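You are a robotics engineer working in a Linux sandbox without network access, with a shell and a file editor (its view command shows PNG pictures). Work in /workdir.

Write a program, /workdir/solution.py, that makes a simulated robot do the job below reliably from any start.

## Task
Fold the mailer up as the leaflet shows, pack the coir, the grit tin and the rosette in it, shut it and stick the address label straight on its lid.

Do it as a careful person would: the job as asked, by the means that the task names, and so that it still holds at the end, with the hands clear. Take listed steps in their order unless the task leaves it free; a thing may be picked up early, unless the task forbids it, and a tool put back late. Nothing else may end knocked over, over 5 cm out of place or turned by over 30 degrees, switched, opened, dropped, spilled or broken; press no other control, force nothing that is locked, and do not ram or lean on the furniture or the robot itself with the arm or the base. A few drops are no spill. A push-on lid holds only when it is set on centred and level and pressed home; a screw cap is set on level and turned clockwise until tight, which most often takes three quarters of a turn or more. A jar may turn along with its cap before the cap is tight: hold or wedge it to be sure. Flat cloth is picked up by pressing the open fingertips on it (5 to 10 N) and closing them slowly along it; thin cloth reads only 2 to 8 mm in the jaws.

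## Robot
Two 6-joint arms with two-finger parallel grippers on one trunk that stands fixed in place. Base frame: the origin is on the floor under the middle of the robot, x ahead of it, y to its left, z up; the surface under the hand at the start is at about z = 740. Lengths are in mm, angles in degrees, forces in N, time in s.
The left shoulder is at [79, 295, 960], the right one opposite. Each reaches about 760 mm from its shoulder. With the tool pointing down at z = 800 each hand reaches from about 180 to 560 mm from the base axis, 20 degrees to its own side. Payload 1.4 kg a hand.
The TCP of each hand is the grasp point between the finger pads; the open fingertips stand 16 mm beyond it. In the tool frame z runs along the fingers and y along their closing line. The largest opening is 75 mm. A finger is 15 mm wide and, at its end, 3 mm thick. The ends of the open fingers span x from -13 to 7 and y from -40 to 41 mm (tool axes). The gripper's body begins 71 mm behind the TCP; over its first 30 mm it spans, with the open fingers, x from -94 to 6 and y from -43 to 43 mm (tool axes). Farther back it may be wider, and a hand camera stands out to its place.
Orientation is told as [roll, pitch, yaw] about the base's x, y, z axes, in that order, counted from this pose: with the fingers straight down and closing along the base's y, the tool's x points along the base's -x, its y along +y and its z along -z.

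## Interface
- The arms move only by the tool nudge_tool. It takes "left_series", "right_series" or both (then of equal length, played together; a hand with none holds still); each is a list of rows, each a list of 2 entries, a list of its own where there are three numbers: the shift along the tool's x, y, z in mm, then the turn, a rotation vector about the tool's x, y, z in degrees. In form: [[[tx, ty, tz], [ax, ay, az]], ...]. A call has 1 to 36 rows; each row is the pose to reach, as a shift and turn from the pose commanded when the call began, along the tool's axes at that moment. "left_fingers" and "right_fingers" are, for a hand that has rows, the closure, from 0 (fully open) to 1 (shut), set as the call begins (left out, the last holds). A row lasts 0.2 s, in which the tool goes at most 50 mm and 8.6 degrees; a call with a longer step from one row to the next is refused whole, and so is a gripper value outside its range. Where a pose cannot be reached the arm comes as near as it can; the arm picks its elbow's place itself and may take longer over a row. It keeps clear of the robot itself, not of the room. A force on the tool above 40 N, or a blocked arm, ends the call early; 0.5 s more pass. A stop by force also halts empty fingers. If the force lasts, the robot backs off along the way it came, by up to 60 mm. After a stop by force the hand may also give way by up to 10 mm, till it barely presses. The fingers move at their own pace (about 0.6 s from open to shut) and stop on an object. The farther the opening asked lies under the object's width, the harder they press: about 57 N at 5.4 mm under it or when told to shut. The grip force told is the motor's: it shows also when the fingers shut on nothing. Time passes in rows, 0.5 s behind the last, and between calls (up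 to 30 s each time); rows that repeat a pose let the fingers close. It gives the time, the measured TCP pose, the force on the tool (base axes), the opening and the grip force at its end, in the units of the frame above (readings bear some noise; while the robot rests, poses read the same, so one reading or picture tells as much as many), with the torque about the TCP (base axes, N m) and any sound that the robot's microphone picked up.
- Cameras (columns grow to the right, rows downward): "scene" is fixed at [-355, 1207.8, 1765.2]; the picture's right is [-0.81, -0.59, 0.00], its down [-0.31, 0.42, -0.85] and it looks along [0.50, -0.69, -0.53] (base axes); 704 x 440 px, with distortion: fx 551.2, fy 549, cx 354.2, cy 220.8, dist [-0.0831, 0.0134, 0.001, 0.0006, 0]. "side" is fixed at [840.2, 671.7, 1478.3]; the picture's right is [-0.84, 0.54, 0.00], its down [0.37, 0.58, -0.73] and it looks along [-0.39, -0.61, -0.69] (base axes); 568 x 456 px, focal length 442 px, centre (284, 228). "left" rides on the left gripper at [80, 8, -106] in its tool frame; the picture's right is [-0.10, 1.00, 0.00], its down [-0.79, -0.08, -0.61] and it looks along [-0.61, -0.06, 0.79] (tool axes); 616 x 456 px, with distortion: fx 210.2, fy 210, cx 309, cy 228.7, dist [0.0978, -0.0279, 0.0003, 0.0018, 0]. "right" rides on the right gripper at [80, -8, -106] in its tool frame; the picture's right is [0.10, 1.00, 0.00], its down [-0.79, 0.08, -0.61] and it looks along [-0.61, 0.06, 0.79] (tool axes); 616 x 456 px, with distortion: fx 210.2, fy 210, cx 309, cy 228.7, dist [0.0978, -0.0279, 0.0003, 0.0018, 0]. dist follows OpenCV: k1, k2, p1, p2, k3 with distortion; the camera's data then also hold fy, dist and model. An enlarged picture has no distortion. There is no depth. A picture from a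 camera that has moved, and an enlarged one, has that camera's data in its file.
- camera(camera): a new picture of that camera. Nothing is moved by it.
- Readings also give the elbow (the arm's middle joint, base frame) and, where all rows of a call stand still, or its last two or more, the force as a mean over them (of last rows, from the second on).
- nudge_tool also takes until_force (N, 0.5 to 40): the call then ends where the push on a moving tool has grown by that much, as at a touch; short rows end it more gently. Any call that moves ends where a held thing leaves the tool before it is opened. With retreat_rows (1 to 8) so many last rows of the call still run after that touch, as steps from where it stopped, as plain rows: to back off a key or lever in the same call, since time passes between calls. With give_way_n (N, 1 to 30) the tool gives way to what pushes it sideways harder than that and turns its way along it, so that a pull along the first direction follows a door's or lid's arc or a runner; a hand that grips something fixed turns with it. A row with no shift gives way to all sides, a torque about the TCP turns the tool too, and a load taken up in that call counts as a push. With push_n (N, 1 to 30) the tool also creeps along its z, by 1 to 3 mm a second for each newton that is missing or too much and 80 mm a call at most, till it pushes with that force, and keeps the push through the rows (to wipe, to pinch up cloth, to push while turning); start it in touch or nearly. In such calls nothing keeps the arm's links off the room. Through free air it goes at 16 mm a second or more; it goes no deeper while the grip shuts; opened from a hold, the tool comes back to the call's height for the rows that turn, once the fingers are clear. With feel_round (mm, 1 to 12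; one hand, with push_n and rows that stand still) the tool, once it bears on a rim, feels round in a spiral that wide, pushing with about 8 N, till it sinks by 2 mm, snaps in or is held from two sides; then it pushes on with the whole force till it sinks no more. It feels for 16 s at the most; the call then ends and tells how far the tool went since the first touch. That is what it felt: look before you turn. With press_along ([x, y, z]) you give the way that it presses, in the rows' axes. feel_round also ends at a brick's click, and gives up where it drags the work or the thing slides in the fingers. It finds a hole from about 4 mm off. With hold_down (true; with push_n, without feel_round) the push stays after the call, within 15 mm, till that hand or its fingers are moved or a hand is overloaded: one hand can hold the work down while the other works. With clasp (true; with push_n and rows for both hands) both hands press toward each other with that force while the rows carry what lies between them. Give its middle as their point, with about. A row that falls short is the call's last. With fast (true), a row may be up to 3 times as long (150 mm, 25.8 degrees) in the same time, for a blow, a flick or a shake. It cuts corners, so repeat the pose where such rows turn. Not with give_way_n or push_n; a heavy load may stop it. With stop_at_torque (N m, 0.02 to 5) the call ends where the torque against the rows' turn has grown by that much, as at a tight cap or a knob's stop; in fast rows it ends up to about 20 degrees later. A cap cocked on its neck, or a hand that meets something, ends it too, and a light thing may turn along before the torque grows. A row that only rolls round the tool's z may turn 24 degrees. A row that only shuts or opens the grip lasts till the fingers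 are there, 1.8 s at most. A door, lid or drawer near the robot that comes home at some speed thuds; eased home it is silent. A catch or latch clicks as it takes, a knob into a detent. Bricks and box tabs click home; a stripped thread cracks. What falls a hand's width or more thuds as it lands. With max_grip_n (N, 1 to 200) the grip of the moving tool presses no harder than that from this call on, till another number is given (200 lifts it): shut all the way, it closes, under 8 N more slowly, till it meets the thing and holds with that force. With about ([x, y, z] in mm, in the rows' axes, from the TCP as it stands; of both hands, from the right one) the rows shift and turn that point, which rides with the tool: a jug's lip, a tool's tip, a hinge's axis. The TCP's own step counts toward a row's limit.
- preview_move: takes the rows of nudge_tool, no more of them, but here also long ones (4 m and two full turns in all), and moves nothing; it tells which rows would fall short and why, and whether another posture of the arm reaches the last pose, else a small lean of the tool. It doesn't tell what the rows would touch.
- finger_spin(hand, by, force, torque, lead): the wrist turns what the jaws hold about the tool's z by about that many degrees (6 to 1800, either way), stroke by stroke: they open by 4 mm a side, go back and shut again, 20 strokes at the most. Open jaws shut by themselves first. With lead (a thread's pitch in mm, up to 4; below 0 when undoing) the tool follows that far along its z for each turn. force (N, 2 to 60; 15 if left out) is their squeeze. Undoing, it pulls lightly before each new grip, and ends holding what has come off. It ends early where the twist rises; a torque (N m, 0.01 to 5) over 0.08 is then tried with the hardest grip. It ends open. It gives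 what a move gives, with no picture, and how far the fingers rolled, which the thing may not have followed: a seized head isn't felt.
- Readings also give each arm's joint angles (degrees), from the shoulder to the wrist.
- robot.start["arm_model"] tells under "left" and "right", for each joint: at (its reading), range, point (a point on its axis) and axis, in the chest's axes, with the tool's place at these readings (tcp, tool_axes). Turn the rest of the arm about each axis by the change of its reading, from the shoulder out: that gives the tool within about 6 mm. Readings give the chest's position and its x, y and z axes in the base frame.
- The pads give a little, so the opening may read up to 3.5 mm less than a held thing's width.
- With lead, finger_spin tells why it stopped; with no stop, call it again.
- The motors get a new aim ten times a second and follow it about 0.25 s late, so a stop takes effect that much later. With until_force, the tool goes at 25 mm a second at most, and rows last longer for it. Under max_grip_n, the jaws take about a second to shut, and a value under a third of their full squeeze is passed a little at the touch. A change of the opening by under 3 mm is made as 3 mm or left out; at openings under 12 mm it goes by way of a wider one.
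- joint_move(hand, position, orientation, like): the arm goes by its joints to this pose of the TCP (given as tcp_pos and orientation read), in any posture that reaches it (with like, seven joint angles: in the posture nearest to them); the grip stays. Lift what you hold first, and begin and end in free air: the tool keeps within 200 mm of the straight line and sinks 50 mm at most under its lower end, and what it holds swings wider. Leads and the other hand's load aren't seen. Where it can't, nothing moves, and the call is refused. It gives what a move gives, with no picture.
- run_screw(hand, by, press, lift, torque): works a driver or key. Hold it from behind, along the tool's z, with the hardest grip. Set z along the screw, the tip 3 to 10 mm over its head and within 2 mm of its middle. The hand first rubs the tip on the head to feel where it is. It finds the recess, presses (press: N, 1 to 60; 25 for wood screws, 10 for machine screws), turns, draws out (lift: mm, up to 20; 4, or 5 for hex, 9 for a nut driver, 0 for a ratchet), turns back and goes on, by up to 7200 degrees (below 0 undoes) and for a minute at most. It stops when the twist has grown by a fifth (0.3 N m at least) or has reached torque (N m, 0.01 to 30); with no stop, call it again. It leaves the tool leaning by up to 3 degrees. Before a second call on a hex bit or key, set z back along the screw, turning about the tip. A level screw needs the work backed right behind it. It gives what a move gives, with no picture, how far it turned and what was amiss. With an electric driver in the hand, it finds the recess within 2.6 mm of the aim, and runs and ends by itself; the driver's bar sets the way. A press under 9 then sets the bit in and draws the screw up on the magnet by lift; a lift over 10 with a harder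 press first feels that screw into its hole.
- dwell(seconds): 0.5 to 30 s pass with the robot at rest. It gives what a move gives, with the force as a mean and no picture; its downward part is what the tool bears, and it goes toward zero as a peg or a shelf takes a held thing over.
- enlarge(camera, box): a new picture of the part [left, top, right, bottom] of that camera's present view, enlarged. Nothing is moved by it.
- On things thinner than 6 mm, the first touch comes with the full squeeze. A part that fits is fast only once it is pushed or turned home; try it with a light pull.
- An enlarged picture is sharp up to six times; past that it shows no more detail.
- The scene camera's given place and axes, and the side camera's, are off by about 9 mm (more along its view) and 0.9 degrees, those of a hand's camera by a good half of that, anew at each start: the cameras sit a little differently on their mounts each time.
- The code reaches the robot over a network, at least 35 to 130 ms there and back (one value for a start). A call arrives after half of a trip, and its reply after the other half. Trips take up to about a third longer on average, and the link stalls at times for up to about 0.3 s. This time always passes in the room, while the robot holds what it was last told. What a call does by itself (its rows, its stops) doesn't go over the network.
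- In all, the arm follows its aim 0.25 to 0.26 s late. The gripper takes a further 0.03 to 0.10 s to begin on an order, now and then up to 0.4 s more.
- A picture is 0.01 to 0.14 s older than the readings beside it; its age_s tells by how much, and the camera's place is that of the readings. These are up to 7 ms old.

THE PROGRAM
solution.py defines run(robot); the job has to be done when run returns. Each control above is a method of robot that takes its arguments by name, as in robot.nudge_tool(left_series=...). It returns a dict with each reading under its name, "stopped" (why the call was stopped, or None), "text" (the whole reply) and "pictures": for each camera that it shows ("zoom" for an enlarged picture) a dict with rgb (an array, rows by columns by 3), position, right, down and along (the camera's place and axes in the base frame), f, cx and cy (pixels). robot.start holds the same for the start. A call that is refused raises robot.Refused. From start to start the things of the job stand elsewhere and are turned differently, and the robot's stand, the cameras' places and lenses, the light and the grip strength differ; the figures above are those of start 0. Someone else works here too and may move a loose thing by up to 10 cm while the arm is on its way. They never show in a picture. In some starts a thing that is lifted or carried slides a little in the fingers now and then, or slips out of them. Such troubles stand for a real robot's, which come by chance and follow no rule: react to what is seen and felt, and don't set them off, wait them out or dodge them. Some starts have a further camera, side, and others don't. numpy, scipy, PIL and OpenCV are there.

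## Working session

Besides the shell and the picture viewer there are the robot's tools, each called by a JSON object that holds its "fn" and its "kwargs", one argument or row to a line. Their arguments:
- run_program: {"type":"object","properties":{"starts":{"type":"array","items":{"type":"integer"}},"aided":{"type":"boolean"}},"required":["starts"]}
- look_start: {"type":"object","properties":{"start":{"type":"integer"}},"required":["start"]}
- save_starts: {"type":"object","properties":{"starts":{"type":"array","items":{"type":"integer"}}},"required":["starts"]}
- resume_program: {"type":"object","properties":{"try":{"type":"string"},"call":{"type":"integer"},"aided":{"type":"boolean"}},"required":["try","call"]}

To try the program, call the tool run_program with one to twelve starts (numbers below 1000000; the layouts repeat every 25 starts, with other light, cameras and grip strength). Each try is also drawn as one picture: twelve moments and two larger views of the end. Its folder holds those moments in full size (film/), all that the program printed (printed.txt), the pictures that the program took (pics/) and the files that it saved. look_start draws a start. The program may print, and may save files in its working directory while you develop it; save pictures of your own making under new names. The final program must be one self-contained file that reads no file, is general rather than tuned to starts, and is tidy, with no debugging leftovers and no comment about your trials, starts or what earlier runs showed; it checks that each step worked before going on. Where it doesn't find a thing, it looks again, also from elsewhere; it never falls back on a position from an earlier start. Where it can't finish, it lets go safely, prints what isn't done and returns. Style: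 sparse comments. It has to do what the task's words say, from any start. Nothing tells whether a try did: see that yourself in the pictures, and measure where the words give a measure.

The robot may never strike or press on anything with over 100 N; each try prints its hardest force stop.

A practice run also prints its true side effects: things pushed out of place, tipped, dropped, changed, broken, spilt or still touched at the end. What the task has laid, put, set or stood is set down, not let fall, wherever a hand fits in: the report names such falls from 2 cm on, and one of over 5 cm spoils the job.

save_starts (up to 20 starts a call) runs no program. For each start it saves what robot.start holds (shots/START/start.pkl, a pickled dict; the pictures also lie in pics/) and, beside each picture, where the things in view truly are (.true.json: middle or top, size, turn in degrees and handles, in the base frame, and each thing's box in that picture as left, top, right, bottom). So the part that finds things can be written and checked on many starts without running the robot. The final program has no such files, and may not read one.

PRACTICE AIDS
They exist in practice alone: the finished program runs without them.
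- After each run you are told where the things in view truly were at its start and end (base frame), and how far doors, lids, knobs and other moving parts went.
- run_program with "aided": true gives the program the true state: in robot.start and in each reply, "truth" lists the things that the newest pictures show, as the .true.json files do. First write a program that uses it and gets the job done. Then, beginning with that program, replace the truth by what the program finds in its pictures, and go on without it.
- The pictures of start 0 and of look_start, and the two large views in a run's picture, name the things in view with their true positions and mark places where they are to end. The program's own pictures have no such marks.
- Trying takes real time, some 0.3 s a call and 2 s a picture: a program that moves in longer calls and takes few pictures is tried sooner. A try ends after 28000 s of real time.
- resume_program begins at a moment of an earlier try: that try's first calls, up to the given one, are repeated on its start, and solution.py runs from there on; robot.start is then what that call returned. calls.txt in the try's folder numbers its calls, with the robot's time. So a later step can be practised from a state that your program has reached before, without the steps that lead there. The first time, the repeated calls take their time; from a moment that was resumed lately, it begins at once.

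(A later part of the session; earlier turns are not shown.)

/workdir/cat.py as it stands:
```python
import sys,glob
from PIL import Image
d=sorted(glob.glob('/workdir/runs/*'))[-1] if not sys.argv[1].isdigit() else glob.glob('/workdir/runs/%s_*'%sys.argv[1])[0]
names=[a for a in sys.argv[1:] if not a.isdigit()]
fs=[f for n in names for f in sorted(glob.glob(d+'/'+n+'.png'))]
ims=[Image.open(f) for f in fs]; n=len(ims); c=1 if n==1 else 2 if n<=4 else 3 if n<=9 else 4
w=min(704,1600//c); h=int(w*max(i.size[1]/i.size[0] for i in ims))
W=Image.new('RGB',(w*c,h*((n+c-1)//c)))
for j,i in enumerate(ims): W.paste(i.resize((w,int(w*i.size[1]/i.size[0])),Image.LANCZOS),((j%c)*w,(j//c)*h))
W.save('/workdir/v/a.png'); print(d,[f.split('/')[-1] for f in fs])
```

{"fn": "run_program", "kwargs": {
  "starts": [3,8],
  "aided": true
}}

```text
start 3: the program ran to its end; ended at 289 s after 154 calls; force stops 0; side effects: none; picture: runs/170_start3/film.png
truly, at the start (base frame, mm): mailer middle [357.0, 59.0, 741.0], turned -109.0 degrees; coir middle [546.0, 377.0, 760.0], turned -99.0 degrees; mailer inside top [361.0, 58.0, 743.0], turned -109.0 degrees; grit tin middle [462.0, 390.0, 760.0], turned -99.0 degrees; rosette middle [380.0, 404.0, 766.0], turned -99.0 degrees; address label middle [417.0, -331.0, 815.0], turned -70.0 degrees; label feeder middle [452.0, -318.0, 777.0], turned -70.0 degrees; mailer left inner wall middle [426.0, 261.0, 741.0], turned to 0.0 degrees (shut 90.0, open 0.0); mailer left front ear middle [307.0, 213.0, 741.0], turned to -0.0 degrees (shut 90.0, open 0.0); mailer left wall top middle [414.0, 226.0, 741.0], turned to 0.0 degrees (shut 90.0, open 0.0); goods board middle [462.0, 390.0, 744.0], turned -99.0 degrees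; mailer left outer wall middle [402.0, 190.0, 741.0], turned to 0.0 degrees (shut 90.0, open 0.0); mailer right inner wall middle [288.0, -142.0, 741.0], turned to 0.0 degrees (shut 90.0, open 0.0); mailer left back ear middle [491.0, 150.0, 741.0], turned to 0.0 degrees (shut 90.0, open 0.0); mailer right wall top middle [300.0, -107.0, 741.0], turned to 0.0 degrees (shut 90.0, open 0.0); mailer front wall middle [264.0, 91.0, 741.0], turned to 0.0 degrees (shut 90.0, open 0.0)
truly, at the end (base frame, mm): mailer middle [476.0, -4.0, 741.0], turned -109.0 degrees; coir middle [546.0, 377.0, 760.0], turned -99.0 degrees; mailer inside top [480.0, -5.0, 743.0], turned -109.0 degrees; grit tin middle [462.0, 390.0, 760.0], turned -99.0 degrees; rosette middle [380.0, 404.0, 766.0], turned -99.0 degrees; address label middle [418.0, -333.0, 815.0], turned -69.0 degrees; mailer right front ear middle [346.0, -95.0, 756.0], turned to -1.3 degrees (shut 90.0, open 0.0); mailer left lid wing middle [597.0, 79.0, 870.0], turned to 6.6 degrees (shut 90.0, open 0.0); mailer left inner wall middle [546.0, 198.0, 742.0], turned to 0.0 degrees (shut 90.0, open 0.0); mailer left wall top middle [533.0, 162.0, 742.0], turned to 0.4 degrees (shut 90.0, open 0.0); mailer left outer wall middle [521.0, 127.0, 741.0], turned to 0.0 degrees (shut 90.0, open 0.0); mailer left back ear middle [596.0, 83.0, 774.0], turned to -42.7 degrees (shut 90.0, open 0.0); mailer right outer wall middle [432.0, -135.0, 742.0], turned to 0.3 degrees (shut 90.0, open 0.0); mailer front wall middle [387.0, 27.0, 757.0], turned to 26.9 degrees (shut 90.0, open 0.0); mailer right wall top middle [420.0, -170.0, 742.0], turned to -0.3 degrees (shut 90.0, open 0.0); mailer left front ear middle [430.0, 148.0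, 757.0], turned to 1.1 degrees (shut 90.0, open 0.0)
truly, parts that move: mailer left inner wall turns from 90 (shut) to 0 (open) degrees: 0 at the start, 0 to 0.1 on the way, 0 at the end; mailer left front ear turns from 90 (shut) to 0 (open) degrees: -0 at the start, -0 to 2.5 on the way, 1.1 at the end; mailer left wall top turns from 90 (shut) to 0 (open) degrees: 0 at the start, 0 to 0.7 on the way, 0.4 at the end; mailer left outer wall turns from 90 (shut) to 0 (open) degrees: 0 at the start, -0.6 to 2.8 on the way, 0 at the end; mailer right inner wall turns from 90 (shut) to 0 (open) degrees: 0 at the start, -1.8 to 1.5 on the way, -0.2 at the end; mailer left back ear turns from 90 (shut) to 0 (open) degrees: 0 at the start, -78.8 to 0.4 on the way, -42.7 at the end; mailer right wall top turns from 90 (shut) to 0 (open) degrees: 0 at the start, -0.7 to 2.3 on the way, -0.3 at the end; mailer front wall turns from 90 (shut) to 0 (open) degrees: 0 at the start, 0 to 60 on the way, 26.9 at the end

start 8: the program ran to its end; ended at 404 s after 225 calls; force stops 3, the hardest at 53 N; side effects: parcel left front ear is still touched; parcel left back ear is still touched; parcel right inner is still touched; picture: runs/170_start8/film.png
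truly, at the start (base frame, mm): mailer middle [404.0, 69.0, 741.0], turned -93.0 degrees; coir middle [586.0, 349.0, 760.0], turned -100.0 degrees; mailer inside top [408.0, 68.0, 743.0], turned -93.0 degrees; grit tin middle [502.0, 363.0, 760.0], turned -100.0 degrees; rosette middle [420.0, 379.0, 766.0], turned -100.0 degrees; address label middle [476.0, -360.0, 815.0], turned -95.0 degrees; mailer right front ear middle [299.0, -54.0, 741.0], turned to -0.0 degrees (shut 90.0, open 0.0); mailer front wall middle [305.0, 74.0, 741.0], turned to 0.0 degrees (shut 90.0, open 0.0); mailer right outer wall middle [396.0, -69.0, 741.0], turned to 0.0 degrees (shut 90.0, open 0.0); mailer right wall top middle [394.0, -107.0, 741.0], turned to 0.0 degrees (shut 90.0, open 0.0); mailer right inner wall middle [392.0, -144.0, 741.0], turned to 0.0 degrees (shut 90.0, open 0.0); mailer right back ear middle [493.0, -65.0, 741.0], turned to 0.0 degrees (shut 90.0, open 0.0); mailer left front ear middle [314.0, 203.0, 741.0], turned to -0.0 degrees (shut 90.0, open 0.0); mailer back wall middle [502.0, 63.0, 741.0], turned to -0.0 degrees (shut 90.0, open 0.0); mailer left outer wall middle [411.0, 206.0, 741.0], turned to 0.0 degrees (shut 90.0, open 0.0); mailer left wall top middle [414.0, 244.0, 741.0], turned to 0.0 degrees (shut 90.0, open 0.0)
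truly, at the end (base frame, mm): mailer middle [396.0, 57.0, 742.0], turned -88.0 degrees; coir middle [586.0, 349.0, 760.0], turned -100.0 degrees; mailer inside top [400.0, 57.0, 743.0], turned -88.0 degrees; grit tin middle [502.0, 363.0, 760.0], turned -100.0 degrees; rosette middle [420.0, 379.0, 766.0], turned -100.0 degrees; address label middle [476.0, -360.0, 815.0], turned -95.0 degrees; mailer left front ear middle [356.0, 156.0, 777.0], turned to 91.1 degrees (shut 90.0, open 0.0); mailer right inner wall middle [399.0, -62.0, 806.0], turned to 82.6 degrees (shut 90.0, open 0.0); mailer left back ear middle [428.0, 157.0, 775.0], turned to 91.4 degrees (shut 90.0, open 0.0); mailer left outer wall middle [392.0, 195.0, 742.0], turned to 0.4 degrees (shut 90.0, open 0.0); mailer right front ear middle [361.0, -47.0, 776.0], turned to 83.6 degrees (shut 90.0, open 0.0); mailer right wall top middle [400.0, -95.0, 794.0], turned to 37.7 degrees (shut 90.0, open 0.0); mailer right back ear middle [433.0, -43.0, 774.0], turned to 87.6 degrees (shut 90.0, open 0.0); mailer right outer wall middle [399.0, -70.0, 766.0], turned to 45.7 degrees (shut 90.0, open 0.0); mailer left wall top middle [391.0, 233.0, 742.0], turned to 0.6 degrees (shut 90.0, open 0.0); mailer right lid wing middle [476.0, -59.0, 872.0], turned to -1.4 degrees (shut 90.0, open 0.0)
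truly, parts that move: mailer right front ear turns from 90 (shut) to 0 (open) degrees: -0 at the start, -1.4 to 172 on the way, 83.6 at the end; mailer front wall turns from 90 (shut) to 0 (open) degrees: 0 at the start, 0 to 88 on the way, 87 at the end; mailer right outer wall turns from 90 (shut) to 0 (open) degrees: 0 at the start, 0 to 90.4 on the way, 45.7 at the end; mailer right wall top turns from 90 (shut) to 0 (open) degrees: 0 at the start, 0 to 66.1 on the way, 37.7 at the end; mailer right inner wall turns from 90 (shut) to 0 (open) degrees: 0 at the start, 0 to 113.8 on the way, 82.6 at the end; mailer right back ear turns from 90 (shut) to 0 (open) degrees: 0 at the start, -78.8 to 164.6 on the way, 87.6 at the end; mailer left front ear turns from 90 (shut) to 0 (open) degrees: -0 at the start, -0 to 172 on the way, 91.1 at the end; mailer back wall turns from 90 (shut) to 0 (open) degrees: -0 at the start, -0.1 to 162.7 on the way, 91.8 at the end
```

```bash
cd /workdir && for d in $(ls -d runs/* | tail -2); do echo $d; grep "==\|FAILED\|!!" $d/log.txt | cut -c1-200; grep -A12 Traceback $d/printed.txt | tail -8; done
```

```text
runs/170_start3
== prepare /0 t=0
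== take_wing /29 t=35
== raise_back /95 t=138
== crease_back /111 t=173
== raise_front /124 t=198
125 raise_front:125 go L 67 121 187 F 1 2 -3 w1.9 back=89 lid=-16 Lwin=24 Lout=1 x=445 y=-5 yaw=-15 tilt=7 !! left h..(row 10: joint 4 at its end (1 is at the shoulder); short by 7.0 mm and 1.0 degree
134 raise_front:131 go L 43 112 199 F 7 0 0 w36.1 !! left h..(row 1: joint 4 at its end (1 is at the shoulder); short by 7.0 mm and 0.0 degrees)
135 raise_front:132 go R -101 90 38 F 0 1 0 w0 front=35 Lwin=7 Rtop=-0 x=488 y=8 yaw=-19 tilt=0 !! stopped in row 9 (right hand): the held thing left the tool; the commanded pose is now the measured o
== first_ears /139 t=248
151 fold_ear:152 trav L 11 205 116 F -6 0 0 w0 !! left h..(row 4: joint 4 at its end (1 is at the shoulder); short by 15.0 mm and 2.0 degrees)
152 fold_ear:152 trav L 12 196 112 F -1 -1 3 w0 !! left h..(row 4: the arm can't take that pose from this posture; short by 28.0 mm and 2.0 degrees)
FAILED a hand did not get through: out of reach
runs/170_start8
== prepare /0 t=0
== take_wing /30 t=39
== raise_back /82 t=125
== crease_back /99 t=163
== raise_front /114 t=192
122 raise_front:129 insi R -110 53 47 F 2 -1 -4 w23.4 front=9 lid=-27 Rtop=2 x=450 y=-52 yaw=12 tilt=14 !! stopped in row 3 (right hand): the held thing left the tool; the commanded pose is now the me
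== first_ears /132 t=225
== second_ears /167 t=302
183 fold_ear:153 go R -56 71 34 F 8 4 2 w0 Rfe=172 x=395 y=61 yaw=0 !! the right forearm leant on something, up to 10 N
184 fold_ear:154 go R -19 105 98 F -1 -1 -4 w0 Rfe=90 !! the right forearm leant on something, up to 5 N
== first_side /186 t=345
208 seat:207 go R -17 103 76 F 2 -1 14 w25.7 Rfe=94 Rbe=92 Rout=50 Rtop=34 Rinn=86 !! stopped in row 4 (right hand): the force on the tool passed its limit at 53 N (the readings are from after the
210 seat:208 go R -15 94 75 F -5 4 16 w0 Rfe=88 !! stopped in row 9 (right hand): the force on the tool passed its limit at 47 N (the readings are from after the
222 hold_side:213 go R 0 104 77 F -7 4 8 w35.9 Rfe=98 Rbe=97 Rout=51 Rtop=35 Rinn=85 !! stopped in row 4 (right hand): the force on the tool passed its limit at 48 N (the readings are from after the
FAILED the side wall was missed
```

```bash
cd /workdir && for d in runs/170_start3 runs/170_start8; do ls -la --time-style=full-iso $d | awk '{print $7,$9}' | cut -c1-8,19-; ls --time-style=full-iso -lrt $d/looks | awk '{print $7,$9}' | cut -c1-8,19- | sed -n '2p;$p'; done; ls -lrt --time-style=full-iso ck | tail -14 | awk '{print $7,$9}'| cut -c1-8,19-; grep -v "sett\|approach" runs/170_start3/log.txt | cut -c1-230
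```

```text
 
21:34:18 .
21:27:47 ..
00:00:00 calls.txt
21:34:18 film
00:00:00 film.png
21:34:00 log.txt
21:33:58 looks
21:34:02 pics
21:27:47 printed.txt
21:27:47 solution.py
21:34:01 zL.png
21:34:02 zR.png
21:28:24 027c.pkl
21:33:58 150.pkl
 
21:37:50 .
21:27:47 ..
00:00:00 calls.txt
21:37:50 film
00:00:00 film.png
21:37:13 log.txt
21:37:07 looks
21:37:15 pics
21:27:47 printed.txt
21:27:47 solution.py
21:37:14 zL.png
21:37:15 zR.png
21:28:27 028c.pkl
21:37:07 220.pkl
21:27:48 0.0_335.8_323.9.pkl
21:27:48 0.0_207.9_513.4.pkl
21:28:27 35.4_395.4_382.1.pkl
21:28:30 38.7_384.9_390.0.pkl
21:29:58 125.4_505.0_180.7.pkl
21:30:15 137.5_520.2_176.1.pkl
21:30:51 163.0_368.2_134.7.pkl
21:31:08 172.8_367.7_156.9.pkl
21:31:39 191.9_463.9_110.7.pkl
21:31:57 198.2_478.2_138.6.pkl
21:32:27 225.2_370.0_161.6.pkl
21:33:13 248.0_511.2_229.4.pkl
21:34:43 302.2_378.9_94.8.pkl
21:35:45 345.2_384.4_155.7.pkl
== prepare /0 t=0
1 park:5 go L -45 324 245 F 0 0 0 w75 R -79 386 199 F 0 0 0 w75
2 park:6 trav L -84 303 173 F 5 1 2 w75 R -81 301 172 F 6 -1 1 w75
blank [369.  49. 740.] (np.float64(105.12542293344737), np.float64(220.0))
8 survey:31 trav L -33 170 131 F -5 3 0 w0 R 59 80 132 F -9 5 -1 w0
left 0 132/278 right 0 113/220 11 survey:31 trav L 19 181 110 F 3 -1 1 w0 R -63 84 116 F 5 -1 -1 w0
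left 1 140/294 right 1 114/237 14 survey:31 trav L -52 177 107 F 5 -1 0 w0 R -28 69 134 F -5 5 1 w0
left 2 136/297 right 2 120/244 17 survey:31 trav L 14 173 124 F -3 0 1 w0 R 17 85 109 F 2 -2 1 w0
left 3 83/165 right 3 134/300 20 survey:31 trav L 57 175 129 F -8 3 -1 w0 R -52 81 106 F 4 -3 -1 w0
left 4 114/222 right 4 136/291 23 survey:31 trav L -64 185 118 F 6 0 -1 w0 R 10 74 122 F 0 -1 3 w0
left 5 135/269 right 5 95/170 {'left': np.int64(6), 'right': np.int64(6)} [1.1 1.1 1.  0.9 1.7 1.7 1.2 1.1 1.7 0.7 1.8 1.4]
gauge [-2.7  5.2] 1.0
26 scout:78 trav L -64 318 196 F -3 -4 -2 w0 x=354 y=64 yaw=-18
27 SPY coir err [2.  2.2] r-0.9 [546.0, 377.0, 760.0] 0
27 SPY grit tin err [0.8 2.3]  [462.0, 390.0, 760.0] 0
28 scout:78 trav R 175 422 190 F -7 0 -2 w0
29 SPY label err [ 0.6 -2.5] r0.6 [417.0, -331.0, 815.0] 0
== take_wing /29 t=35
30 drag:34 trav L 11 133 92 F -8 0 1 w0 R 10 132 92 F -4 4 -1 w0
31 drag:34 LOOK L q0.45 err 0 0 r-0.0 t0 
32 drag:36 go L 12 133 18 F -2 0 3 w0 R 8 131 19 F 0 1 3 w0
33 drag:37 feel L 12 132 4 F 0 1 4 w0
34 drag:37 feel L 12 132 4 F 2 1 10 w0
35 drag:37 feel R 8 131 4 F 0 1 4 w0
36 drag:37 feel R 8 131 3 F 1 1 11 w0
37 drag:42 shif L -12 124 3 F 7 1 10 w0 R 9 133 4 F 3 -3 8 w0 x=337 yaw=-12
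38 drag:42 shif L -22 123 3 F 6 0 8 w0 R 8 133 4 F 1 -3 7 w0 x=327 yaw=-8
39 drag:44 shif L -46 128 70 F 0 0 -3 w0 R 19 133 68 F 1 -1 -2 w0
40 drag:45 trav L -102 201 172 F 2 0 -2 w0 R -40 231 171 F 2 -2 -2 w0
41 drag:45 LOOK L q0.48 err 0 -1 r-0.1 t0 
42 drag:34 trav L 2 133 92 F -5 1 0 w0 R 5 139 91 F -4 5 0 w0
43 drag:34 trav L 10 132 90 F -6 0 0 w0 R 9 136 91 F -5 4 0 w0
44 drag:34 LOOK L q0.48 err 1 1 r-0.0 t0 
45 drag:36 go L 8 133 18 F -1 0 2 w0 R 8 138 17 F 0 0 2 w0
46 drag:37 feel L 8 133 4 F 0 0 3 w0
47 drag:37 feel L 8 132 3 F -1 1 10 w0
48 drag:37 feel R 6 139 4 F 0 0 4 w0
49 drag:37 feel R 6 139 3 F 0 1 11 w0
50 drag:42 shif L 1 131 3 F 7 2 11 w0 R 9 139 4 F 3 -3 8 w0 x=324
51 drag:42 shif L -14 128 4 F 7 0 7 w0 R 9 139 4 F 3 -3 11 w0 x=316 y=62 yaw=-5
52 drag:44 shif L -27 129 71 F 0 0 -4 w0 R 17 139 67 F 0 -1 -2 w0
53 drag:45 trav L -82 207 174 F 1 0 -3 w0 R -39 224 172 F 4 -3 1 w0
54 drag:45 LOOK L q0.50 err 0 0 r0.3 t0 
55 drag:34 trav L 0 135 93 F -6 1 1 w0 R 8 136 93 F -6 5 0 w0
56 drag:34 trav L 7 133 91 F -6 1 0 w0 R 9 137 90 F -5 5 2 w0
57 drag:34 LOOK L q0.47 err 1 1 r0.6 t0 
58 drag:36 go L 6 135 17 F 0 -1 3 w0 R 11 136 17 F -2 0 3 w0
59 drag:37 feel L 6 134 4 F 0 0 3 w0
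60 drag:37 feel L 6 134 3 F 0 0 10 w0
61 drag:37 feel R 9 137 3 F 0 0 5 w0
62 drag:37 feel R 10 137 3 F -1 1 11 w0
63 drag:42 shif L 3 133 3 F 6 2 12 w0 R 11 138 4 F -2 -1 7 w0
64 drag:42 shif L 1 133 3 F 8 2 10 w0 R 10 137 4 F -4 1 8 w0
65 drag:42 shif L -2 132 4 F 8 2 8 w0 R 10 137 4 F -6 0 9 w0 x=312 y=60 yaw=-3
66 drag:44 shif L -13 135 68 F 0 0 -2 w0 R 18 136 65 F 0 -1 -4 w0
67 drag:45 trav L -67 214 175 F 1 0 -3 w0 R -46 218 174 F 3 -2 0 w0
68 drag:45 LOOK L q0.50 err 0 0 r-0.6 t0 
70 pry:52 LOOK L q0.46 err 1 -4 r-0.6 t0 
71 pry:52 go L 199 118 27 F 0 0 3 w75
74 pry:52 go L 204 119 16 F -2 0 3 w75
75 pry:52 feel L 204 119 6 F -2 0 7 w74.8
76 pry:52 feel L 205 119 7 F 1 -1 12 w74.8
77 pry:54 shif L 204 111 6 F -9 5 6 w75 y=57
78 pry:55 shif L 204 112 6 F 1 0 7 w75
79 pry:56 shif L 203 112 2 F -2 1 19 w74.8
80 pry:59 turn L 203 112 2 F -7 3 22 w74.8
81 pry:59 turn L 203 111 2 F -6 5 23 w74.8
82 pry:59 turn L 203 111 2 F -7 9 23 w74.8
83 pry:60 jaws L 203 112 3 F -6 8 21 w71.2
84 pry:62 turn L 206 104 21 F -3 -1 18 w54.8 Lwin=14
85 pry:63 jaws L 206 110 27 F 0 -5 22 w73.6
86 pry:63 shif L 205 120 37 F 10 -6 -2 w74.5 y=59
89 pinch_wing:70 LOOK L q0.49 err 0 0 r0.0 t0 Lwin=17/14
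90 pinch_wing:72 go L 192 154 36 F -2 -2 3 w45.6
92 pinch_wing:72 feel L 199 154 24 F -7 -1 5 w45.4
93 pinch_wing:72 feel L 199 154 24 F -9 0 8 w45.4
94 pinch_wing:73 shif L 197 129 25 F 5 6 2 w45.4
95 pinch_wing:73 jaws L 198 132 28 F 6 3 1 w1.9 Lwin=31 x=310 y=50
== raise_back /95 t=138
96 raise_back:98 trav R -38 34 94 F -2 6 1 w0
97 raise_back:98 trav R -34 28 91 F -2 6 1 w0
98 raise_back:98 go R -35 28 15 F -1 0 3 w0
99 raise_back:98 hold R -35 29 4 F -2 1 9 w0
100 raise_back:98 hold R -37 30 3 F -6 0 27 w0
101 raise_back:99 go L 147 138 104 F -2 -2 4 w1.9 back=40 lid=9 Lwin=18 x=313
102 raise_back:99 unho R -34 27 26 F 0 -1 -4 w0 lid=5 y=47
103 raise_back:100 go L 151 137 103 F -11 -2 1 w1.9 R -23 26 43 F -4 6 2 w0 x=396 y=24 yaw=-1
104 raise_back:100 go R -26 29 17 F 0 1 3 w0
105 raise_back:100 hold R -26 30 4 F -2 1 7 w0
106 raise_back:100 hold R -26 30 5 F -3 0 12 w0
107 raise_back:100 hold R -28 30 3 F -3 0 20 w0
108 raise_back:101 go L 36 140 123 F -1 10 12 w2.1 back=93 lid=16 Lwin=6 x=400 yaw=-3
109 raise_back:101 unho R -39 35 26 F 3 -5 -3 w0 back=99 lid=10 y=17 yaw=-6
110 raise_back:102 go R -18 199 130 F -1 0 -4 w0
111 raise_back:103 go L -35 144 82 F 0 2 6 w2.1 R 63 191 132 F -7 2 -1 w0 Lbe=-3 Lwin=-5 Rbe=-3 x=396 y=5 yaw=-4
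== crease_back /111 t=173
112 crease_back:108 LOOK R q0.32 err 2 -2 r0.4 t0 back=137/99? lid=10/10 Lwin=-14/-5
113 crease_back:111 go R 25 52 58 F -6 5 1 w0 back=137
114 crease_back:113 go L -33 140 85 F -12 20 9 w1.9 R 7 51 44 F 1 4 13 w0 back=143 lid=-4 Lbe=-13 Lwin=-8 Rbe=-13 x=408 y=-3
115 crease_back:113 go L -41 140 75 F -15 24 18 w1.9 R 1 52 34 F 5 3 24 w0 back=150 lid=-8 Lbe=-30 Rbe=-30 yaw=-6
116 crease_back:113 go L -43 140 71 F -13 26 15 w2.1 R -1 53 28 F 4 0 28 w0 back=154 lid=-12 Lbe=-44 Rbe=-44
117 crease_back:113 go L -45 141 65 F -6 14 5 w2.1 R -4 53 21 F 5 0 29 w0 back=161 lid=-20 Rbe=-69
118 crease_back:113 go L -45 141 64 F -3 12 3 w2.1 R -5 53 18 F 1 0 29 w0 Rbe=-78
119 crease_back:114 go L -19 143 79 F -15 5 2 w3.8 lid=-53 Lbe=-79 Lwin=-4
120 crease_back:115 go L -36 141 79 F -4 9 -1 w1.9 R 15 41 61 F -8 5 0 w0 back=156 lid=-26 Lbe=-67 Rbe=-67
121 crease_back:115 go R 88 217 126 F 2 0 -3 w0 Lbe=-62 Rbe=-62
122 crease_back:116 go L 23 144 122 F -7 4 6 w2.1 lid=-37 Lbe=-43 Lwin=18 Lout=3 Rbe=-43 x=426 yaw=-10 tilt=3
124 crease_back:117 LOOK R q0.48 err -1 -2 r-0.1 t1 back=118/119 lid=-37/-38 Lwin=18/19
== raise_front /124 t=198
125 raise_front:125 go L 67 121 187 F 1 2 -3 w1.9 back=89 lid=-16 Lwin=24 Lout=1 x=445 y=-5 yaw=-15 tilt=7 !! left h..(row 10: joint 4 at its end (1 is at the shoulder); short by 7.0 mm and 1.0 degrees)
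126 raise_front:126 LOOK R q0.30 err -11 -5 r2.2 t8 back=100/89 lid=-37/-16 Lwin=18/24
127 raise_front:128 trav R -132 74 113 F 1 0 4 w75 x=442
129 raise_front:128 go R -101 62 41 F -3 4 2 w75
130 raise_front:129 insi R -112 61 49 F 1 -2 -4 w45.1 lid=-23 Rout=-2 x=448
131 raise_front:129 insi R -119 64 65 F -4 -1 -4 w24.3 lid=-27 Lwin=26 x=453 y=-9 tilt=11
132 raise_front:129 insi R -97 70 86 F -3 0 -2 w1.9 front=60 lid=-29 x=457 y=-5 tilt=7
133 raise_front:131 jaws L 57 109 196 F -4 0 -2 w36.1 front=56 lid=-21 Lwin=9 Rout=2 Rtop=2 x=455 tilt=9
134 raise_front:131 go L 43 112 199 F 7 0 0 w36.1 !! left h..(row 1: joint 4 at its end (1 is at the shoulder); short by 7.0 mm and 0.0 degrees)
135 raise_front:132 go R -101 90 38 F 0 1 0 w0 front=35 Lwin=7 Rtop=-0 x=488 y=8 yaw=-19 tilt=0 !! stopped in row 9 (right hand): the held thing left the tool; the commanded pose is now the measured one
137 raise_front:133 LOOK L q0.20 err -35 1 r0.3 t0 front=87/35 back=108/90 lid=-30/-20? Lwin=10/7?
139 raise_front:133 LOOK L q0.44 err 0 2 r0.4 t0 front=86/35 back=89/90 lid=-20/-20? Lwin=14/7
== first_ears /139 t=248
140 tow:136 go R -149 134 37 F 4 -4 -3 w0 front=27 x=474 y=3
141 first_ears:218 hold R -150 135 26 F 1 -1 1 w0
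142 first_ears:218 hold R -150 136 18 F 0 1 3 w0
143 first_ears:218 hold R -150 135 10 F 0 1 3 w0
144 first_ears:218 hold R -150 136 3 F 0 1 6 w0
145 first_ears:218 hold R -150 136 3 F 0 2 11 w0
146 first_ears:218 hold R -150 136 2 F 0 4 22 w0
148 first_ears:218 LOOK L q0.19 err -67 -14 r19.3 t0 front=87/27
150 first_ears:218 LOOK L q0.46 err -1 -1 r0.1 t0 front=87/27 Lwin=14/7
151 fold_ear:152 trav L 11 205 116 F -6 0 0 w0 !! left h..(row 4: joint 4 at its end (1 is at the shoulder); short by 15.0 mm and 2.0 degrees)
152 fold_ear:152 trav L 12 196 112 F -1 -1 3 w0 !! left h..(row 4: the arm can't take that pose from this posture; short by 28.0 mm and 2.0 degrees)
FAILED a hand did not get through: out of reach
  ALL front 27 | back 88 | lid -20 | left back ear -43 | left wing 7 | right back ear -43 | M [474.4   3.3] -18
```

```bash
cd /workdir && ls -lrt --time-style=full-iso ck | tail -40 | head -27 | awk '{print $7,$9}'| cut -c1-8,19- | paste - - - ; ps aux --sort=-%cpu | head -5; nproc; grep -v "sett\|approach" runs/170_start8/log.txt | sed -n '/== raise_back/,$p' | cut -c1-200
```

```text
19:14:39 717.8_333.6_265.6.pkl	19:15:28 743.9_400.1_257.7.pkl	19:18:43 600.0_361.7_54.5.pkl
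19:22:43 739.9_346.3_263.3.pkl	19:23:33 782.8_349.7_265.0.pkl	19:35:04 708.7_338.1_263.6.pkl
19:36:22 741.8_346.1_263.4.pkl	19:50:11 422.9_399.8_167.4.pkl	19:52:29 492.1_332.0_230.0.pkl
19:54:54 601.2_364.1_20.9.pkl	20:16:57 712.2_329.5_58.7.pkl	20:19:52 805.7_347.0_224.4.pkl
20:23:52 792.3_348.0_225.4.pkl	20:56:20 813.2_315.5_294.8.pkl	21:02:47 824.1_308.8_181.2.pkl
21:03:24 849.7_314.3_293.9.pkl	21:05:17 895.6_430.7_-47.4.pkl	21:06:30 929.7_317.5_189.9.pkl
21:10:46 808.1_305.2_182.0.pkl	21:11:27 833.8_312.8_297.1.pkl	21:12:40 877.9_434.1_-48.3.pkl
21:13:03 897.1_324.9_195.3.pkl	21:14:23 787.8_347.0_223.3.pkl	21:16:28 899.0_350.2_-3.7.pkl
21:18:16 741.7_347.5_220.8.pkl	21:20:35 897.3_354.6_0.6.pkl	21:27:48 0.0_335.8_323.9.pkl
USER       PID %CPU %MEM    VSZ   RSS TTY      STAT START   TIME COMMAND
root      8636  0.2  0.0      0     0 ?        I    14:16   1:09 [kdamond.0]
root         1  0.2  0.3  67100 14536 ?        S<Ll 08:45   1:56 /process_api --firecracker-init --addr 0.0.0.0:2024 --max-ws-buffer-size 32768 --block-local-connections --log-vsock-port 5002 --control-vsock-port 5001 --listen-vsock-port 2024 --tcp-readiness-only --auth-required
root     17026  0.0  0.0      0     0 ?        I    21:07   0:00 [kworker/1:0-virtio_vsock]
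2
== raise_back /82 t=125
83 raise_back:98 trav R -40 30 92 F -2 6 0 w0
84 raise_back:98 trav R -34 27 90 F -4 6 1 w0
85 raise_back:98 go R -34 27 16 F 0 0 3 w0
86 raise_back:98 hold R -34 28 5 F -2 1 8 w0
87 raise_back:98 hold R -34 28 6 F -4 -1 11 w0
88 raise_back:98 hold R -36 28 4 F -4 -1 19 w0
89 raise_back:99 go L 147 139 102 F -5 -3 4 w2 back=41 lid=8 Lwin=17
90 raise_back:99 unho R -32 25 31 F -1 -1 -4 w0 lid=5
91 raise_back:100 go L 148 138 103 F -11 -1 2 w2 R -32 30 38 F -1 0 -3 w0 x=400 y=-8
92 raise_back:100 go R -31 28 17 F -1 -1 4 w0
93 raise_back:100 hold R -31 28 4 F -2 1 7 w0
94 raise_back:100 hold R -31 28 5 F -3 -2 12 w0
95 raise_back:100 hold R -33 28 3 F -3 0 19 w0
96 raise_back:101 go L 40 141 124 F 1 10 12 w2 back=92 lid=17 Lwin=4 x=402
97 raise_back:101 unho R -43 32 26 F 5 -4 -4 w0 back=98 lid=11 x=404 y=-13 yaw=-3
98 raise_back:102 go R -26 199 131 F 0 -1 -3 w0
99 raise_back:103 go L -34 145 83 F 2 1 8 w2.3 R 56 194 131 F -6 1 -1 w0 Lbe=-3 Lwin=-5 Rbe=-3 x=399 y=-23
== crease_back /99 t=163
100 crease_back:108 LOOK R q0.45 err 2 -2 r0.3 t0 back=137/98? lid=10/11? Lwin=-10/-5
101 crease_back:111 go R 23 52 58 F -2 1 2 w0 back=138
102 crease_back:113 go L -31 142 86 F -6 8 1 w2 R 9 49 46 F 4 1 13 w0 back=143 lid=-2 Lbe=-12 Lwin=-8 Rbe=-12 x=404 y=-40
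103 crease_back:113 go L -37 142 77 F -8 14 10 w2 R 0 50 36 F 4 3 27 w0 back=150 lid=-7 Lbe=-28 Rbe=-28
104 crease_back:113 go L -42 141 73 F -7 15 12 w2 R -2 52 28 F 5 1 29 w0 back=153 lid=-10 Lbe=-40 Rbe=-40
105 crease_back:113 go L -41 142 68 F -4 6 2 w2 R -6 52 22 F 4 1 28 w0 back=159 lid=-17 Rbe=-62
106 crease_back:113 go L -43 144 66 F -1 1 1 w2 R -7 52 18 F 2 1 29 w0 back=162 lid=-21 Rbe=-76
107 crease_back:114 go L -13 147 80 F -12 -3 -3 w3.5 lid=-53 Lbe=-79 Lwin=-6 Rbe=-79
108 crease_back:115 go L -29 145 85 F -2 -1 -4 w2 R 18 31 61 F -9 4 0 w0 back=148 lid=-16 Lbe=-47 Rbe=-47 y=-43
109 crease_back:115 go R 89 211 130 F -5 1 -3 w0
110 crease_back:116 go L 55 145 127 F -6 1 1 w2 Lbe=-43 Lwin=4 Rbe=-43 x=424 y=-48 yaw=4
112 crease_back:117 LOOK R q0.46 err 2 -1 r-0.1 t0 back=104/106 lid=-27/-28 Lwin=4/3
114 crease_back:117 LOOK R q0.49 err 2 -3 r0.2 t1 back=105/106 lid=-28/-28 Lwin=3/3
== raise_front /114 t=192
115 raise_front:125 go L 74 112 213 F -9 5 -4 w2 back=88 lid=-22 Lwin=13 x=435 y=-61 yaw=10 tilt=12
116 raise_front:126 LOOK R q0.53 err 2 -1 r0.2 t1 back=87/88 lid=-22/-22 Lwin=12/13
117 raise_front:128 trav R -137 63 83 F 0 1 2 w74.9
120 raise_front:128 go R -98 51 32 F -3 0 4 w74.9
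121 raise_front:129 insi R -103 47 27 F -3 0 4 w45.2 lid=-24 Rout=2 x=439
122 raise_front:129 insi R -110 53 47 F 2 -1 -4 w23.4 front=9 lid=-27 Rtop=2 x=450 y=-52 yaw=12 tilt=14 !! stopped in row 3 (right hand): the held thing left the tool; the commanded pose is now the me
123 raise_front:129 insi R -112 52 45 F 0 0 4 w23.4 lid=-24 Lwin=11
124 raise_front:129 insi R -98 63 74 F -1 -1 -2 w3.1 front=42 Rout=8 x=453 y=-44 yaw=14 tilt=17
125 raise_front:131 jaws L 70 98 209 F -6 3 -2 w35.9 front=40 Lwin=4 Rout=13 x=449
126 raise_front:131 go L 76 123 237 F 1 0 -4 w35.9 back=101
127 raise_front:132 go R -71 50 47 F 0 1 16 w3.5 front=87 back=91 Rout=1 x=470 yaw=12 tilt=0
130 raise_front:133 LOOK L q0.46 err -1 -1 r-0.5 t0 back=91/91 lid=-23/-22 Lwin=11/4?
132 raise_front:133 LOOK L q0.49 err 3 1 r-0.2 t0 back=91/91 lid=-23/-22 Lwin=13/4?
== first_ears /132 t=225
133 tow:136 go R -76 50 46 F 5 4 17 w2.7 front=84 x=403 y=-2 yaw=4
134 first_ears:218 hold R -74 49 48 F 6 2 11 w2.7 x=400
135 first_ears:218 hold R -77 52 46 F 5 -3 16 w2.7
137 first_ears:218 LOOK L q0.47 err 0 2 r-0.4 t0 
138 fold_ear:152 trav L 48 211 112 F -7 -1 1 w0
139 fold_ear:152 go L 131 123 25 F 11 1 -4 w0
140 fold_ear:153 go L 65 67 40 F -10 2 5 w0 back=77 Lbe=172 yaw=2
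141 fold_ear:154 go L 31 107 106 F -1 0 -4 w0 back=83 Lbe=93
142 fold_ear:155 LOOK L q0.38 err 0 2 r0.5 t0 Lbe=92/93 Lwin=13/4
143 fold_ear:152 trav L -87 157 108 F 1 -1 -4 w0
144 fold_ear:152 go L -87 157 34 F 0 0 4 w0
145 fold_ear:153 go L -52 64 30 F 9 2 -2 w0 Lfe=172 x=397 yaw=4
146 fold_ear:154 go L -14 99 103 F 2 -2 -3 w0 Lfe=91
147 fold_ear:155 LOOK L q0.43 err 1 0 r0.2 t0 Lfe=90/91 Lbe=92/93 Lwin=13/4
148 fold_ears:161 trav L -39 140 149 F 5 -3 1 w0
150 stand_walls:166 LOOK L q0.48 err 1 1 r-0.1 t0 front=85/84 back=83/83 lid=-23/-22? Lfe=94/91 Lbe=92/93
151 stand_walls:168 go R -71 50 47 F 2 1 15 w2.7 front=88
152 stand_walls:171 trav L 144 206 131 F -8 -1 0 w0
153 stand_walls:171 trav L 138 203 125 F 4 1 0 w0
154 stand_walls:171 go L 112 202 127 F -7 -1 0 w0 back=92 lid=-9
156 stand_walls:166 LOOK L q0.48 err 0 1 r-0.3 t0 front=89/88 back=94/92 lid=-13/-9 Lfe=94/91 Lbe=94/93? Lwin=13/5
158 hold_ears:179 LOOK L q0.42 err -2 0 r0.2 t0 Lfe=91/91 Lbe=92/93 Lwin=13/5
159 hold_ears:180 go L 4 105 9 F -1 -1 4 w46.4
162 hold_ears:181 go L 3 97 16 F -3 4 2 w20.3
164 hold_ears:181 jaws L 1 100 14 F 0 1 4 w2.3 Lbe=89
165 first_ears:219 unho R -70 49 48 F 0 5 5 w3.1 x=394
166 let_go:184 jaws R -82 53 46 F 0 2 3 w30 y=-4 yaw=2
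167 let_go:184 leav R -82 61 149 F 0 -1 -2 w30 Lfe=88 x=390 y=-7
== second_ears /167 t=302
170 second_ears:221 LOOK R q0.51 err 0 1 r0.1 t0 Lwin=14/5
171 tow:136 go L 1 104 13 F 3 -4 0 w2.3 y=50 yaw=-1
173 second_ears:222 LOOK R q0.52 err 0 0 r-0.5 t0 Lwin=13/5
174 fold_ear:152 trav R 33 214 102 F -7 0 0 w0
175 fold_ear:152 trav R 45 207 110 F -5 1 1 w0
176 fold_ear:152 go R 115 126 9 F 2 0 -3 w0 Rbe=-40
177 fold_ear:153 go R 52 72 34 F -7 2 3 w0 Lfe=91 Lbe=92 Rbe=165 x=399 y=55 yaw=2
178 fold_ear:154 go R 17 106 101 F 1 0 -4 w0 Rbe=86
179 fold_ear:155 LOOK R q0.45 err 0 -2 r-0.1 t0 Rbe=85/86
180 fold_ear:152 trav R -82 155 116 F -4 1 0 w0
181 fold_ear:152 trav R -90 158 111 F 5 -2 0 w0
182 fold_ear:152 go R -96 159 38 F 0 1 1 w0
183 fold_ear:153 go R -56 71 34 F 8 4 2 w0 Rfe=172 x=395 y=61 yaw=0 !! the right forearm leant on something, up to 10 N
184 fold_ear:154 go R -19 105 98 F -1 -1 -4 w0 Rfe=90 !! the right forearm leant on something, up to 5 N
185 fold_ear:155 LOOK R q0.48 err 1 -1 r-0.3 t0 Rfe=90/90 Rbe=85/86
186 fold_ears:161 trav R -41 139 146 F 6 -2 0 w0 y=58
== first_side /186 t=345
188 raise_side:187 LOOK R q0.51 err 0 0 r-0.4 t0 Lwin=13/4
189 raise_side:192 go L 0 98 14 F 0 0 7 w2.3 R -5 258 174 F 5 -1 -1 w0 Lout=12 y=61 tilt=12
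190 raise_side:193 go R -17 269 79 F 0 0 2 w0
191 raise_side:193 go R -28 170 55 F 0 8 5 w0 Rout=9 Rtop=15 Rinn=14 x=399 y=67 yaw=2
192 raise_side:195 go L -1 96 15 F 1 1 1 w2.3 R -26 153 87 F 0 1 -4 w0 Rout=30 Rtop=9 Rinn=8 x=401
193 raise_side:195 go L -1 96 15 F -2 4 1 w2.3 R -26 145 77 F -2 2 -2 w0 Lout=6 Rout=46 Rtop=6 Rinn=5 y=64 tilt=7
194 raise_side:195 go L -1 94 16 F -3 5 2 w2.3 R -29 136 56 F -3 6 10 w0 Lfe=93 Lbe=94 Lout=1 Rbe=89 Rout=64 Rtop=1 Rinn=1 tilt=1
195 raise_side:195 go L -1 94 16 F -3 5 1 w2.3 R -27 113 57 F 1 3 -5 w0 Rout=86
196 roll:199 go R -22 109 102 F 1 2 -5 w0 Rout=89 y=61
197 roll:199 go R -24 133 83 F 0 0 4 w74.9 Rtop=6 Rinn=5
198 roll:200 go R -23 91 43 F -1 4 7 w74.9 Rbe=91 Rtop=65 Rinn=35 y=65
199 roll:202 insi R -20 84 40 F 0 2 0 w60.1 Rinn=51
200 roll:202 insi R -21 82 22 F -3 3 4 w51.9 Rinn=74 y=61
201 roll:202 insi R -21 83 7 F -2 5 5 w46 Rinn=83
202 roll:202 insi R -20 94 7 F 3 -3 5 w32 Rinn=99
203 roll:202 insi R -20 98 7 F 3 -4 3 w20.3 Rinn=105
204 roll:202 insi R -21 102 7 F 3 -4 2 w9 Rinn=114
205 roll:203 jaws R -23 111 7 F 1 0 5 w35.5
206 roll:203 go R -14 97 92 F 1 0 -3 w35.9 Lfe=91 Lbe=92 Rbe=88 Rout=61 Rtop=38 Rinn=66 x=397 y=56
207 seat:206 LOOK R q0.35 err -1 -6 r0.1 t0 Rout=90/60 Rtop=85/39 Rinn=95/66
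208 seat:207 go R -17 103 76 F 2 -1 14 w25.7 Rfe=94 Rbe=92 Rout=50 Rtop=34 Rinn=86 !! stopped in row 4 (right hand): the force on the tool passed its limit at 53 N (the readings are from after the
209 seat:207 jaws R -15 94 76 F -1 -1 10 w0 Rfe=86 Rbe=88 Rout=48 Rtop=36
210 seat:208 go R -15 94 75 F -5 4 16 w0 Rfe=88 !! stopped in row 9 (right hand): the force on the tool passed its limit at 47 N (the readings are from after the
211 seat:208 jaws R -17 102 75 F -4 3 17 w25.7 Rfe=98 Rbe=93 Rout=50
212 seat:209 go R -18 104 81 F 5 -4 -1 w26.1 Rfe=91 Rbe=88 Rtop=38 Rinn=78
213 seat:209 go R -2 105 75 F -6 3 2 w0 Rout=46 Rtop=43
216 seat:209 hold R 4 106 73 F 1 -1 5 w0 Rtop=43 Rinn=78
217 seat:209 hold R 5 107 74 F -2 1 11 w0
218 seat:209 hold R 3 107 72 F -3 1 20 w0
219 seat:209 unho R 6 108 94 F 0 -1 -4 w0 Rtop=38 Rinn=64
220 hold_side:212 LOOK R q0.34 err 3 -2 r-0.2 t0 Rout=90/47 Rtop=91/38 Rinn=88/64
221 hold_side:213 go R 0 102 95 F 5 -3 -2 w35.9 Rout=54
222 hold_side:213 go R 0 104 77 F -7 4 8 w35.9 Rfe=98 Rbe=97 Rout=51 Rtop=35 Rinn=85 !! stopped in row 4 (right hand): the force on the tool passed its limit at 48 N (the readings are from after the
223 hold_side:213 jaws R -1 95 78 F -5 2 6 w0 Rfe=84 Rbe=88 Rout=46 Rtop=38 Rinn=83
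FAILED the side wall was missed
  ALL front 87 | back 92 | lid -11 | left front ear 91 | left back ear 91 | left wing 4 | right front ear 84 | right back ear 88 | right outer 46 | right top 38 | right inner 83 | M [397.8  55.8] 2
```

```bash
cd /workdir && for d in $(grep -l "roll:" runs/1[3-6]*/log.txt | tail -2); do echo $d; grep "raise_side\|roll:\|seat:" $d | grep -v "sett\|approach" | cut -c1-150; done | head -70; python3 cat.py 170 x 2>/dev/null; cp runs/170_start8/zR.png v/a.png
```

```text
runs/146_start13/log.txt
195 raise_side:183 LOOK R q0.43 err 0 -1 r-0.8 t0 
196 raise_side:188 go L 2 102 13 F 0 -1 4 w2.3 R -25 263 173 F 4 -1 0 w0 Lout=12 x=388 y=85 tilt=12
197 raise_side:189 go R -27 271 77 F 1 0 5 w0
198 raise_side:189 go R -42 173 53 F -1 3 4 w0 Lfe=92 Rtop=15 Rinn=12 x=396 y=93 yaw=-2
199 raise_side:191 go L 2 94 14 F 1 7 4 w2.3 R -41 164 79 F -1 6 -9 w0 Lbe=93 Lout=15 Rout=8 Rtop=21 tilt=15
200 raise_side:191 go L 2 96 17 F 1 8 0 w2.3 R -41 163 65 F -2 8 -7 w0 front=86 Lout=9 Rbe=76 Rout=20 Rtop=25 Rinn=10 x=399 tilt=9
201 raise_side:191 go L 3 94 17 F 0 5 2 w2.3 R -41 144 51 F -2 5 5 w0 Lfe=94 Lout=2 Rbe=85 Rout=53 Rtop=9 Rinn=2 y=89 tilt=1
202 raise_side:191 go L 3 94 17 F -3 3 3 w2.3 R -37 117 59 F 0 3 -5 w0 Rfe=88 Rbe=88 Rout=80
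203 roll:195 go R -36 116 107 F 2 2 -5 w0
204 roll:195 go R -39 140 85 F 1 0 4 w74.9 Rout=83 Rtop=12 Rinn=4
205 roll:196 go R -37 94 40 F -3 3 7 w74.9 Rfe=90 Rbe=91 Rout=90 Rtop=92 Rinn=12
206 roll:198 insi R -31 84 43 F 0 1 -1 w60.1 Rinn=17
207 roll:198 insi R -29 83 28 F -3 4 5 w52.3 Rinn=41
208 roll:198 insi R -29 85 9 F -3 4 2 w44.5 Rinn=59 x=397 y=85
209 roll:198 insi R -28 91 8 F 3 -6 -1 w31.2 Rinn=71
210 roll:198 insi R -29 98 8 F 3 -7 -2 w18.3 Rtop=74 Rinn=99 !! stopped in row 3 (right hand): the held thing left the tool; the commanded pose is now
211 roll:198 insi R -28 98 9 F 1 -5 -3 w18.3
212 roll:198 insi R -27 102 8 F 2 -6 0 w8.6 Lfe=91 Lbe=91 Rtop=70 Rinn=110 x=394 y=81
213 roll:199 jaws R -27 103 8 F 3 -5 -2 w35.5
214 roll:199 go R -23 99 99 F 0 -1 -3 w35.5
215 seat:202 LOOK R q0.34 err 0 -1 r-0.1 t0 Rbe=83/90 Rtop=85/69 Rinn=95/109
216 seat:203 go R -6 105 50 F -5 6 2 w25.4
218 seat:203 jaws R -5 100 48 F -4 5 2 w9
219 seat:204 go R -5 102 43 F -5 4 22 w9.4 Rtop=80 Rinn=100 !! heard: click, click
220 seat:204 jaws R -6 100 34 F -2 1 6 w26.1
221 seat:205 go R -14 97 89 F 3 -3 -2 w26.1
222 seat:205 go R 1 103 83 F -5 5 1 w0
225 seat:205 hold R 3 100 75 F -2 1 7 w0 Rinn=97
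226 seat:205 hold R 3 100 75 F -5 3 12 w0
227 seat:205 hold R 2 100 73 F -2 0 21 w0 Rtop=88 Rinn=93
228 seat:205 unho R 4 100 94 F 1 -1 -4 w0
241 raise_side:183 LOOK L q0.29 err 2 -6 r-0.5 t2 
242 raise_side:188 go L -9 255 175 F -6 -3 -1 w0 R -1 106 30 F 3 -2 3 w8.6 y=6 tilt=15
243 raise_side:189 go L -12 261 79 F -1 0 3 w0
244 raise_side:189 go L -18 169 61 F -2 10 8 w0 Lout=5 Ltop=18 Linn=15 x=396 y=-6 yaw=-2 tilt=12
245 raise_side:191 go L -18 155 91 F 2 3 -3 w0 R -2 103 29 F 1 2 5 w8.6 Lout=28 Ltop=8 Linn=6
246 raise_side:191 go L -19 148 81 F 0 2 -4 w0 R -1 102 30 F -3 7 2 w8.6 Lout=44 Ltop=5 Linn=3 tilt=8
247 raise_side:191 go L -20 141 57 F -3 5 7 w0 R -1 99 31 F -4 6 2 w8.6 Lout=59 tilt=0
248 raise_side:191 go L -17 117 63 F -1 1 -5 w0 R -1 98 31 F -3 6 2 w8.6 Lout=82 Ltop=0 Linn=0
249 roll:195 go L -9 112 108 F 1 1 -4 w0 Lout=86 x=389 y=-1
250 roll:195 go L -10 135 87 F -2 0 4 w74.9 Lout=88 Ltop=5 Linn=4
251 roll:196 go L -13 91 43 F -3 2 6 w74.9 Lout=90 Ltop=89 Linn=10 y=-4
252 roll:198 insi L -7 83 44 F 0 0 -3 w60.1 Ltop=99
253 roll:198 insi L -6 82 31 F -3 2 4 w52.3 Linn=32 x=392
254 roll:198 insi L -3 82 13 F -3 2 3 w46 Linn=48 x=389 y=-1 yaw=0
255 roll:198 insi L -1 91 11 F 2 -4 3 w30.4 Linn=63
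256 roll:198 insi L -2 96 13 F 4 -4 0 w20.3 Ltop=78 Linn=92 !! stopped in row 3 (left hand): the held thing left the tool; the commanded pose is now t
257 roll:198 insi L -2 96 12 F 1 -1 -2 w20.3
258 roll:198 insi L -2 102 12 F 2 -5 0 w8.6 Ltop=70 Linn=110
259 roll:199 jaws L -2 101 12 F 1 -1 0 w35.5 Ltop=79 Linn=100
260 roll:199 go L -2 103 100 F 1 -1 -3 w35.5
261 seat:202 LOOK L q0.33 err 1 2 r-0.1 t0 
262 seat:203 go L -7 106 47 F -5 2 2 w26.5
265 seat:203 jaws L -4 100 48 F -2 2 1 w9.4 Ltop=81 !! heard: click, click
266 seat:204 go L -3 101 39 F -4 2 14 w9.4
267 seat:204 jaws L -4 102 35 F -1 0 5 w26.5 Linn=98
268 seat:205 go L -7 98 90 F 5 -2 -2 w26.5
269 seat:205 go L 5 104 83 F -5 3 1 w0
271 seat:205 hold L 7 102 75 F -4 1 9 w0 Ltop=83
272 seat:205 hold L 7 101 76 F -4 2 11 w0 Linn=95
273 seat:205 hold L 5 101 74 F -2 2 18 w0
274 seat:205 hold L 5 101 74 F -2 -1 22 w0 Ltop=86
275 seat:205 unho L 8 101 98 F 0 -1 -4 w0
runs/154_start13/log.txt
241 raise_side:183 LOOK L q0.29 err 1 -7 r-0.8 t2 
242 raise_side:188 go L -10 255 175 F -5 -3 -1 w0 R -2 105 29 F 3 -2 2 w8.6 y=5 tilt=15
243 raise_side:189 go L -13 261 79 F -1 -1 4 w0
244 raise_side:189 go L -20 167 61 F -2 10 6 w0 Lout=6 Ltop=17 Linn=15 x=397 y=-6 yaw=-2 tilt=12
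245 raise_side:191 go L -20 152 91 F -1 2 -4 w0 R -2 103 29 F 1 2 4 w8.6 Lout=29 Ltop=8 Linn=6
```

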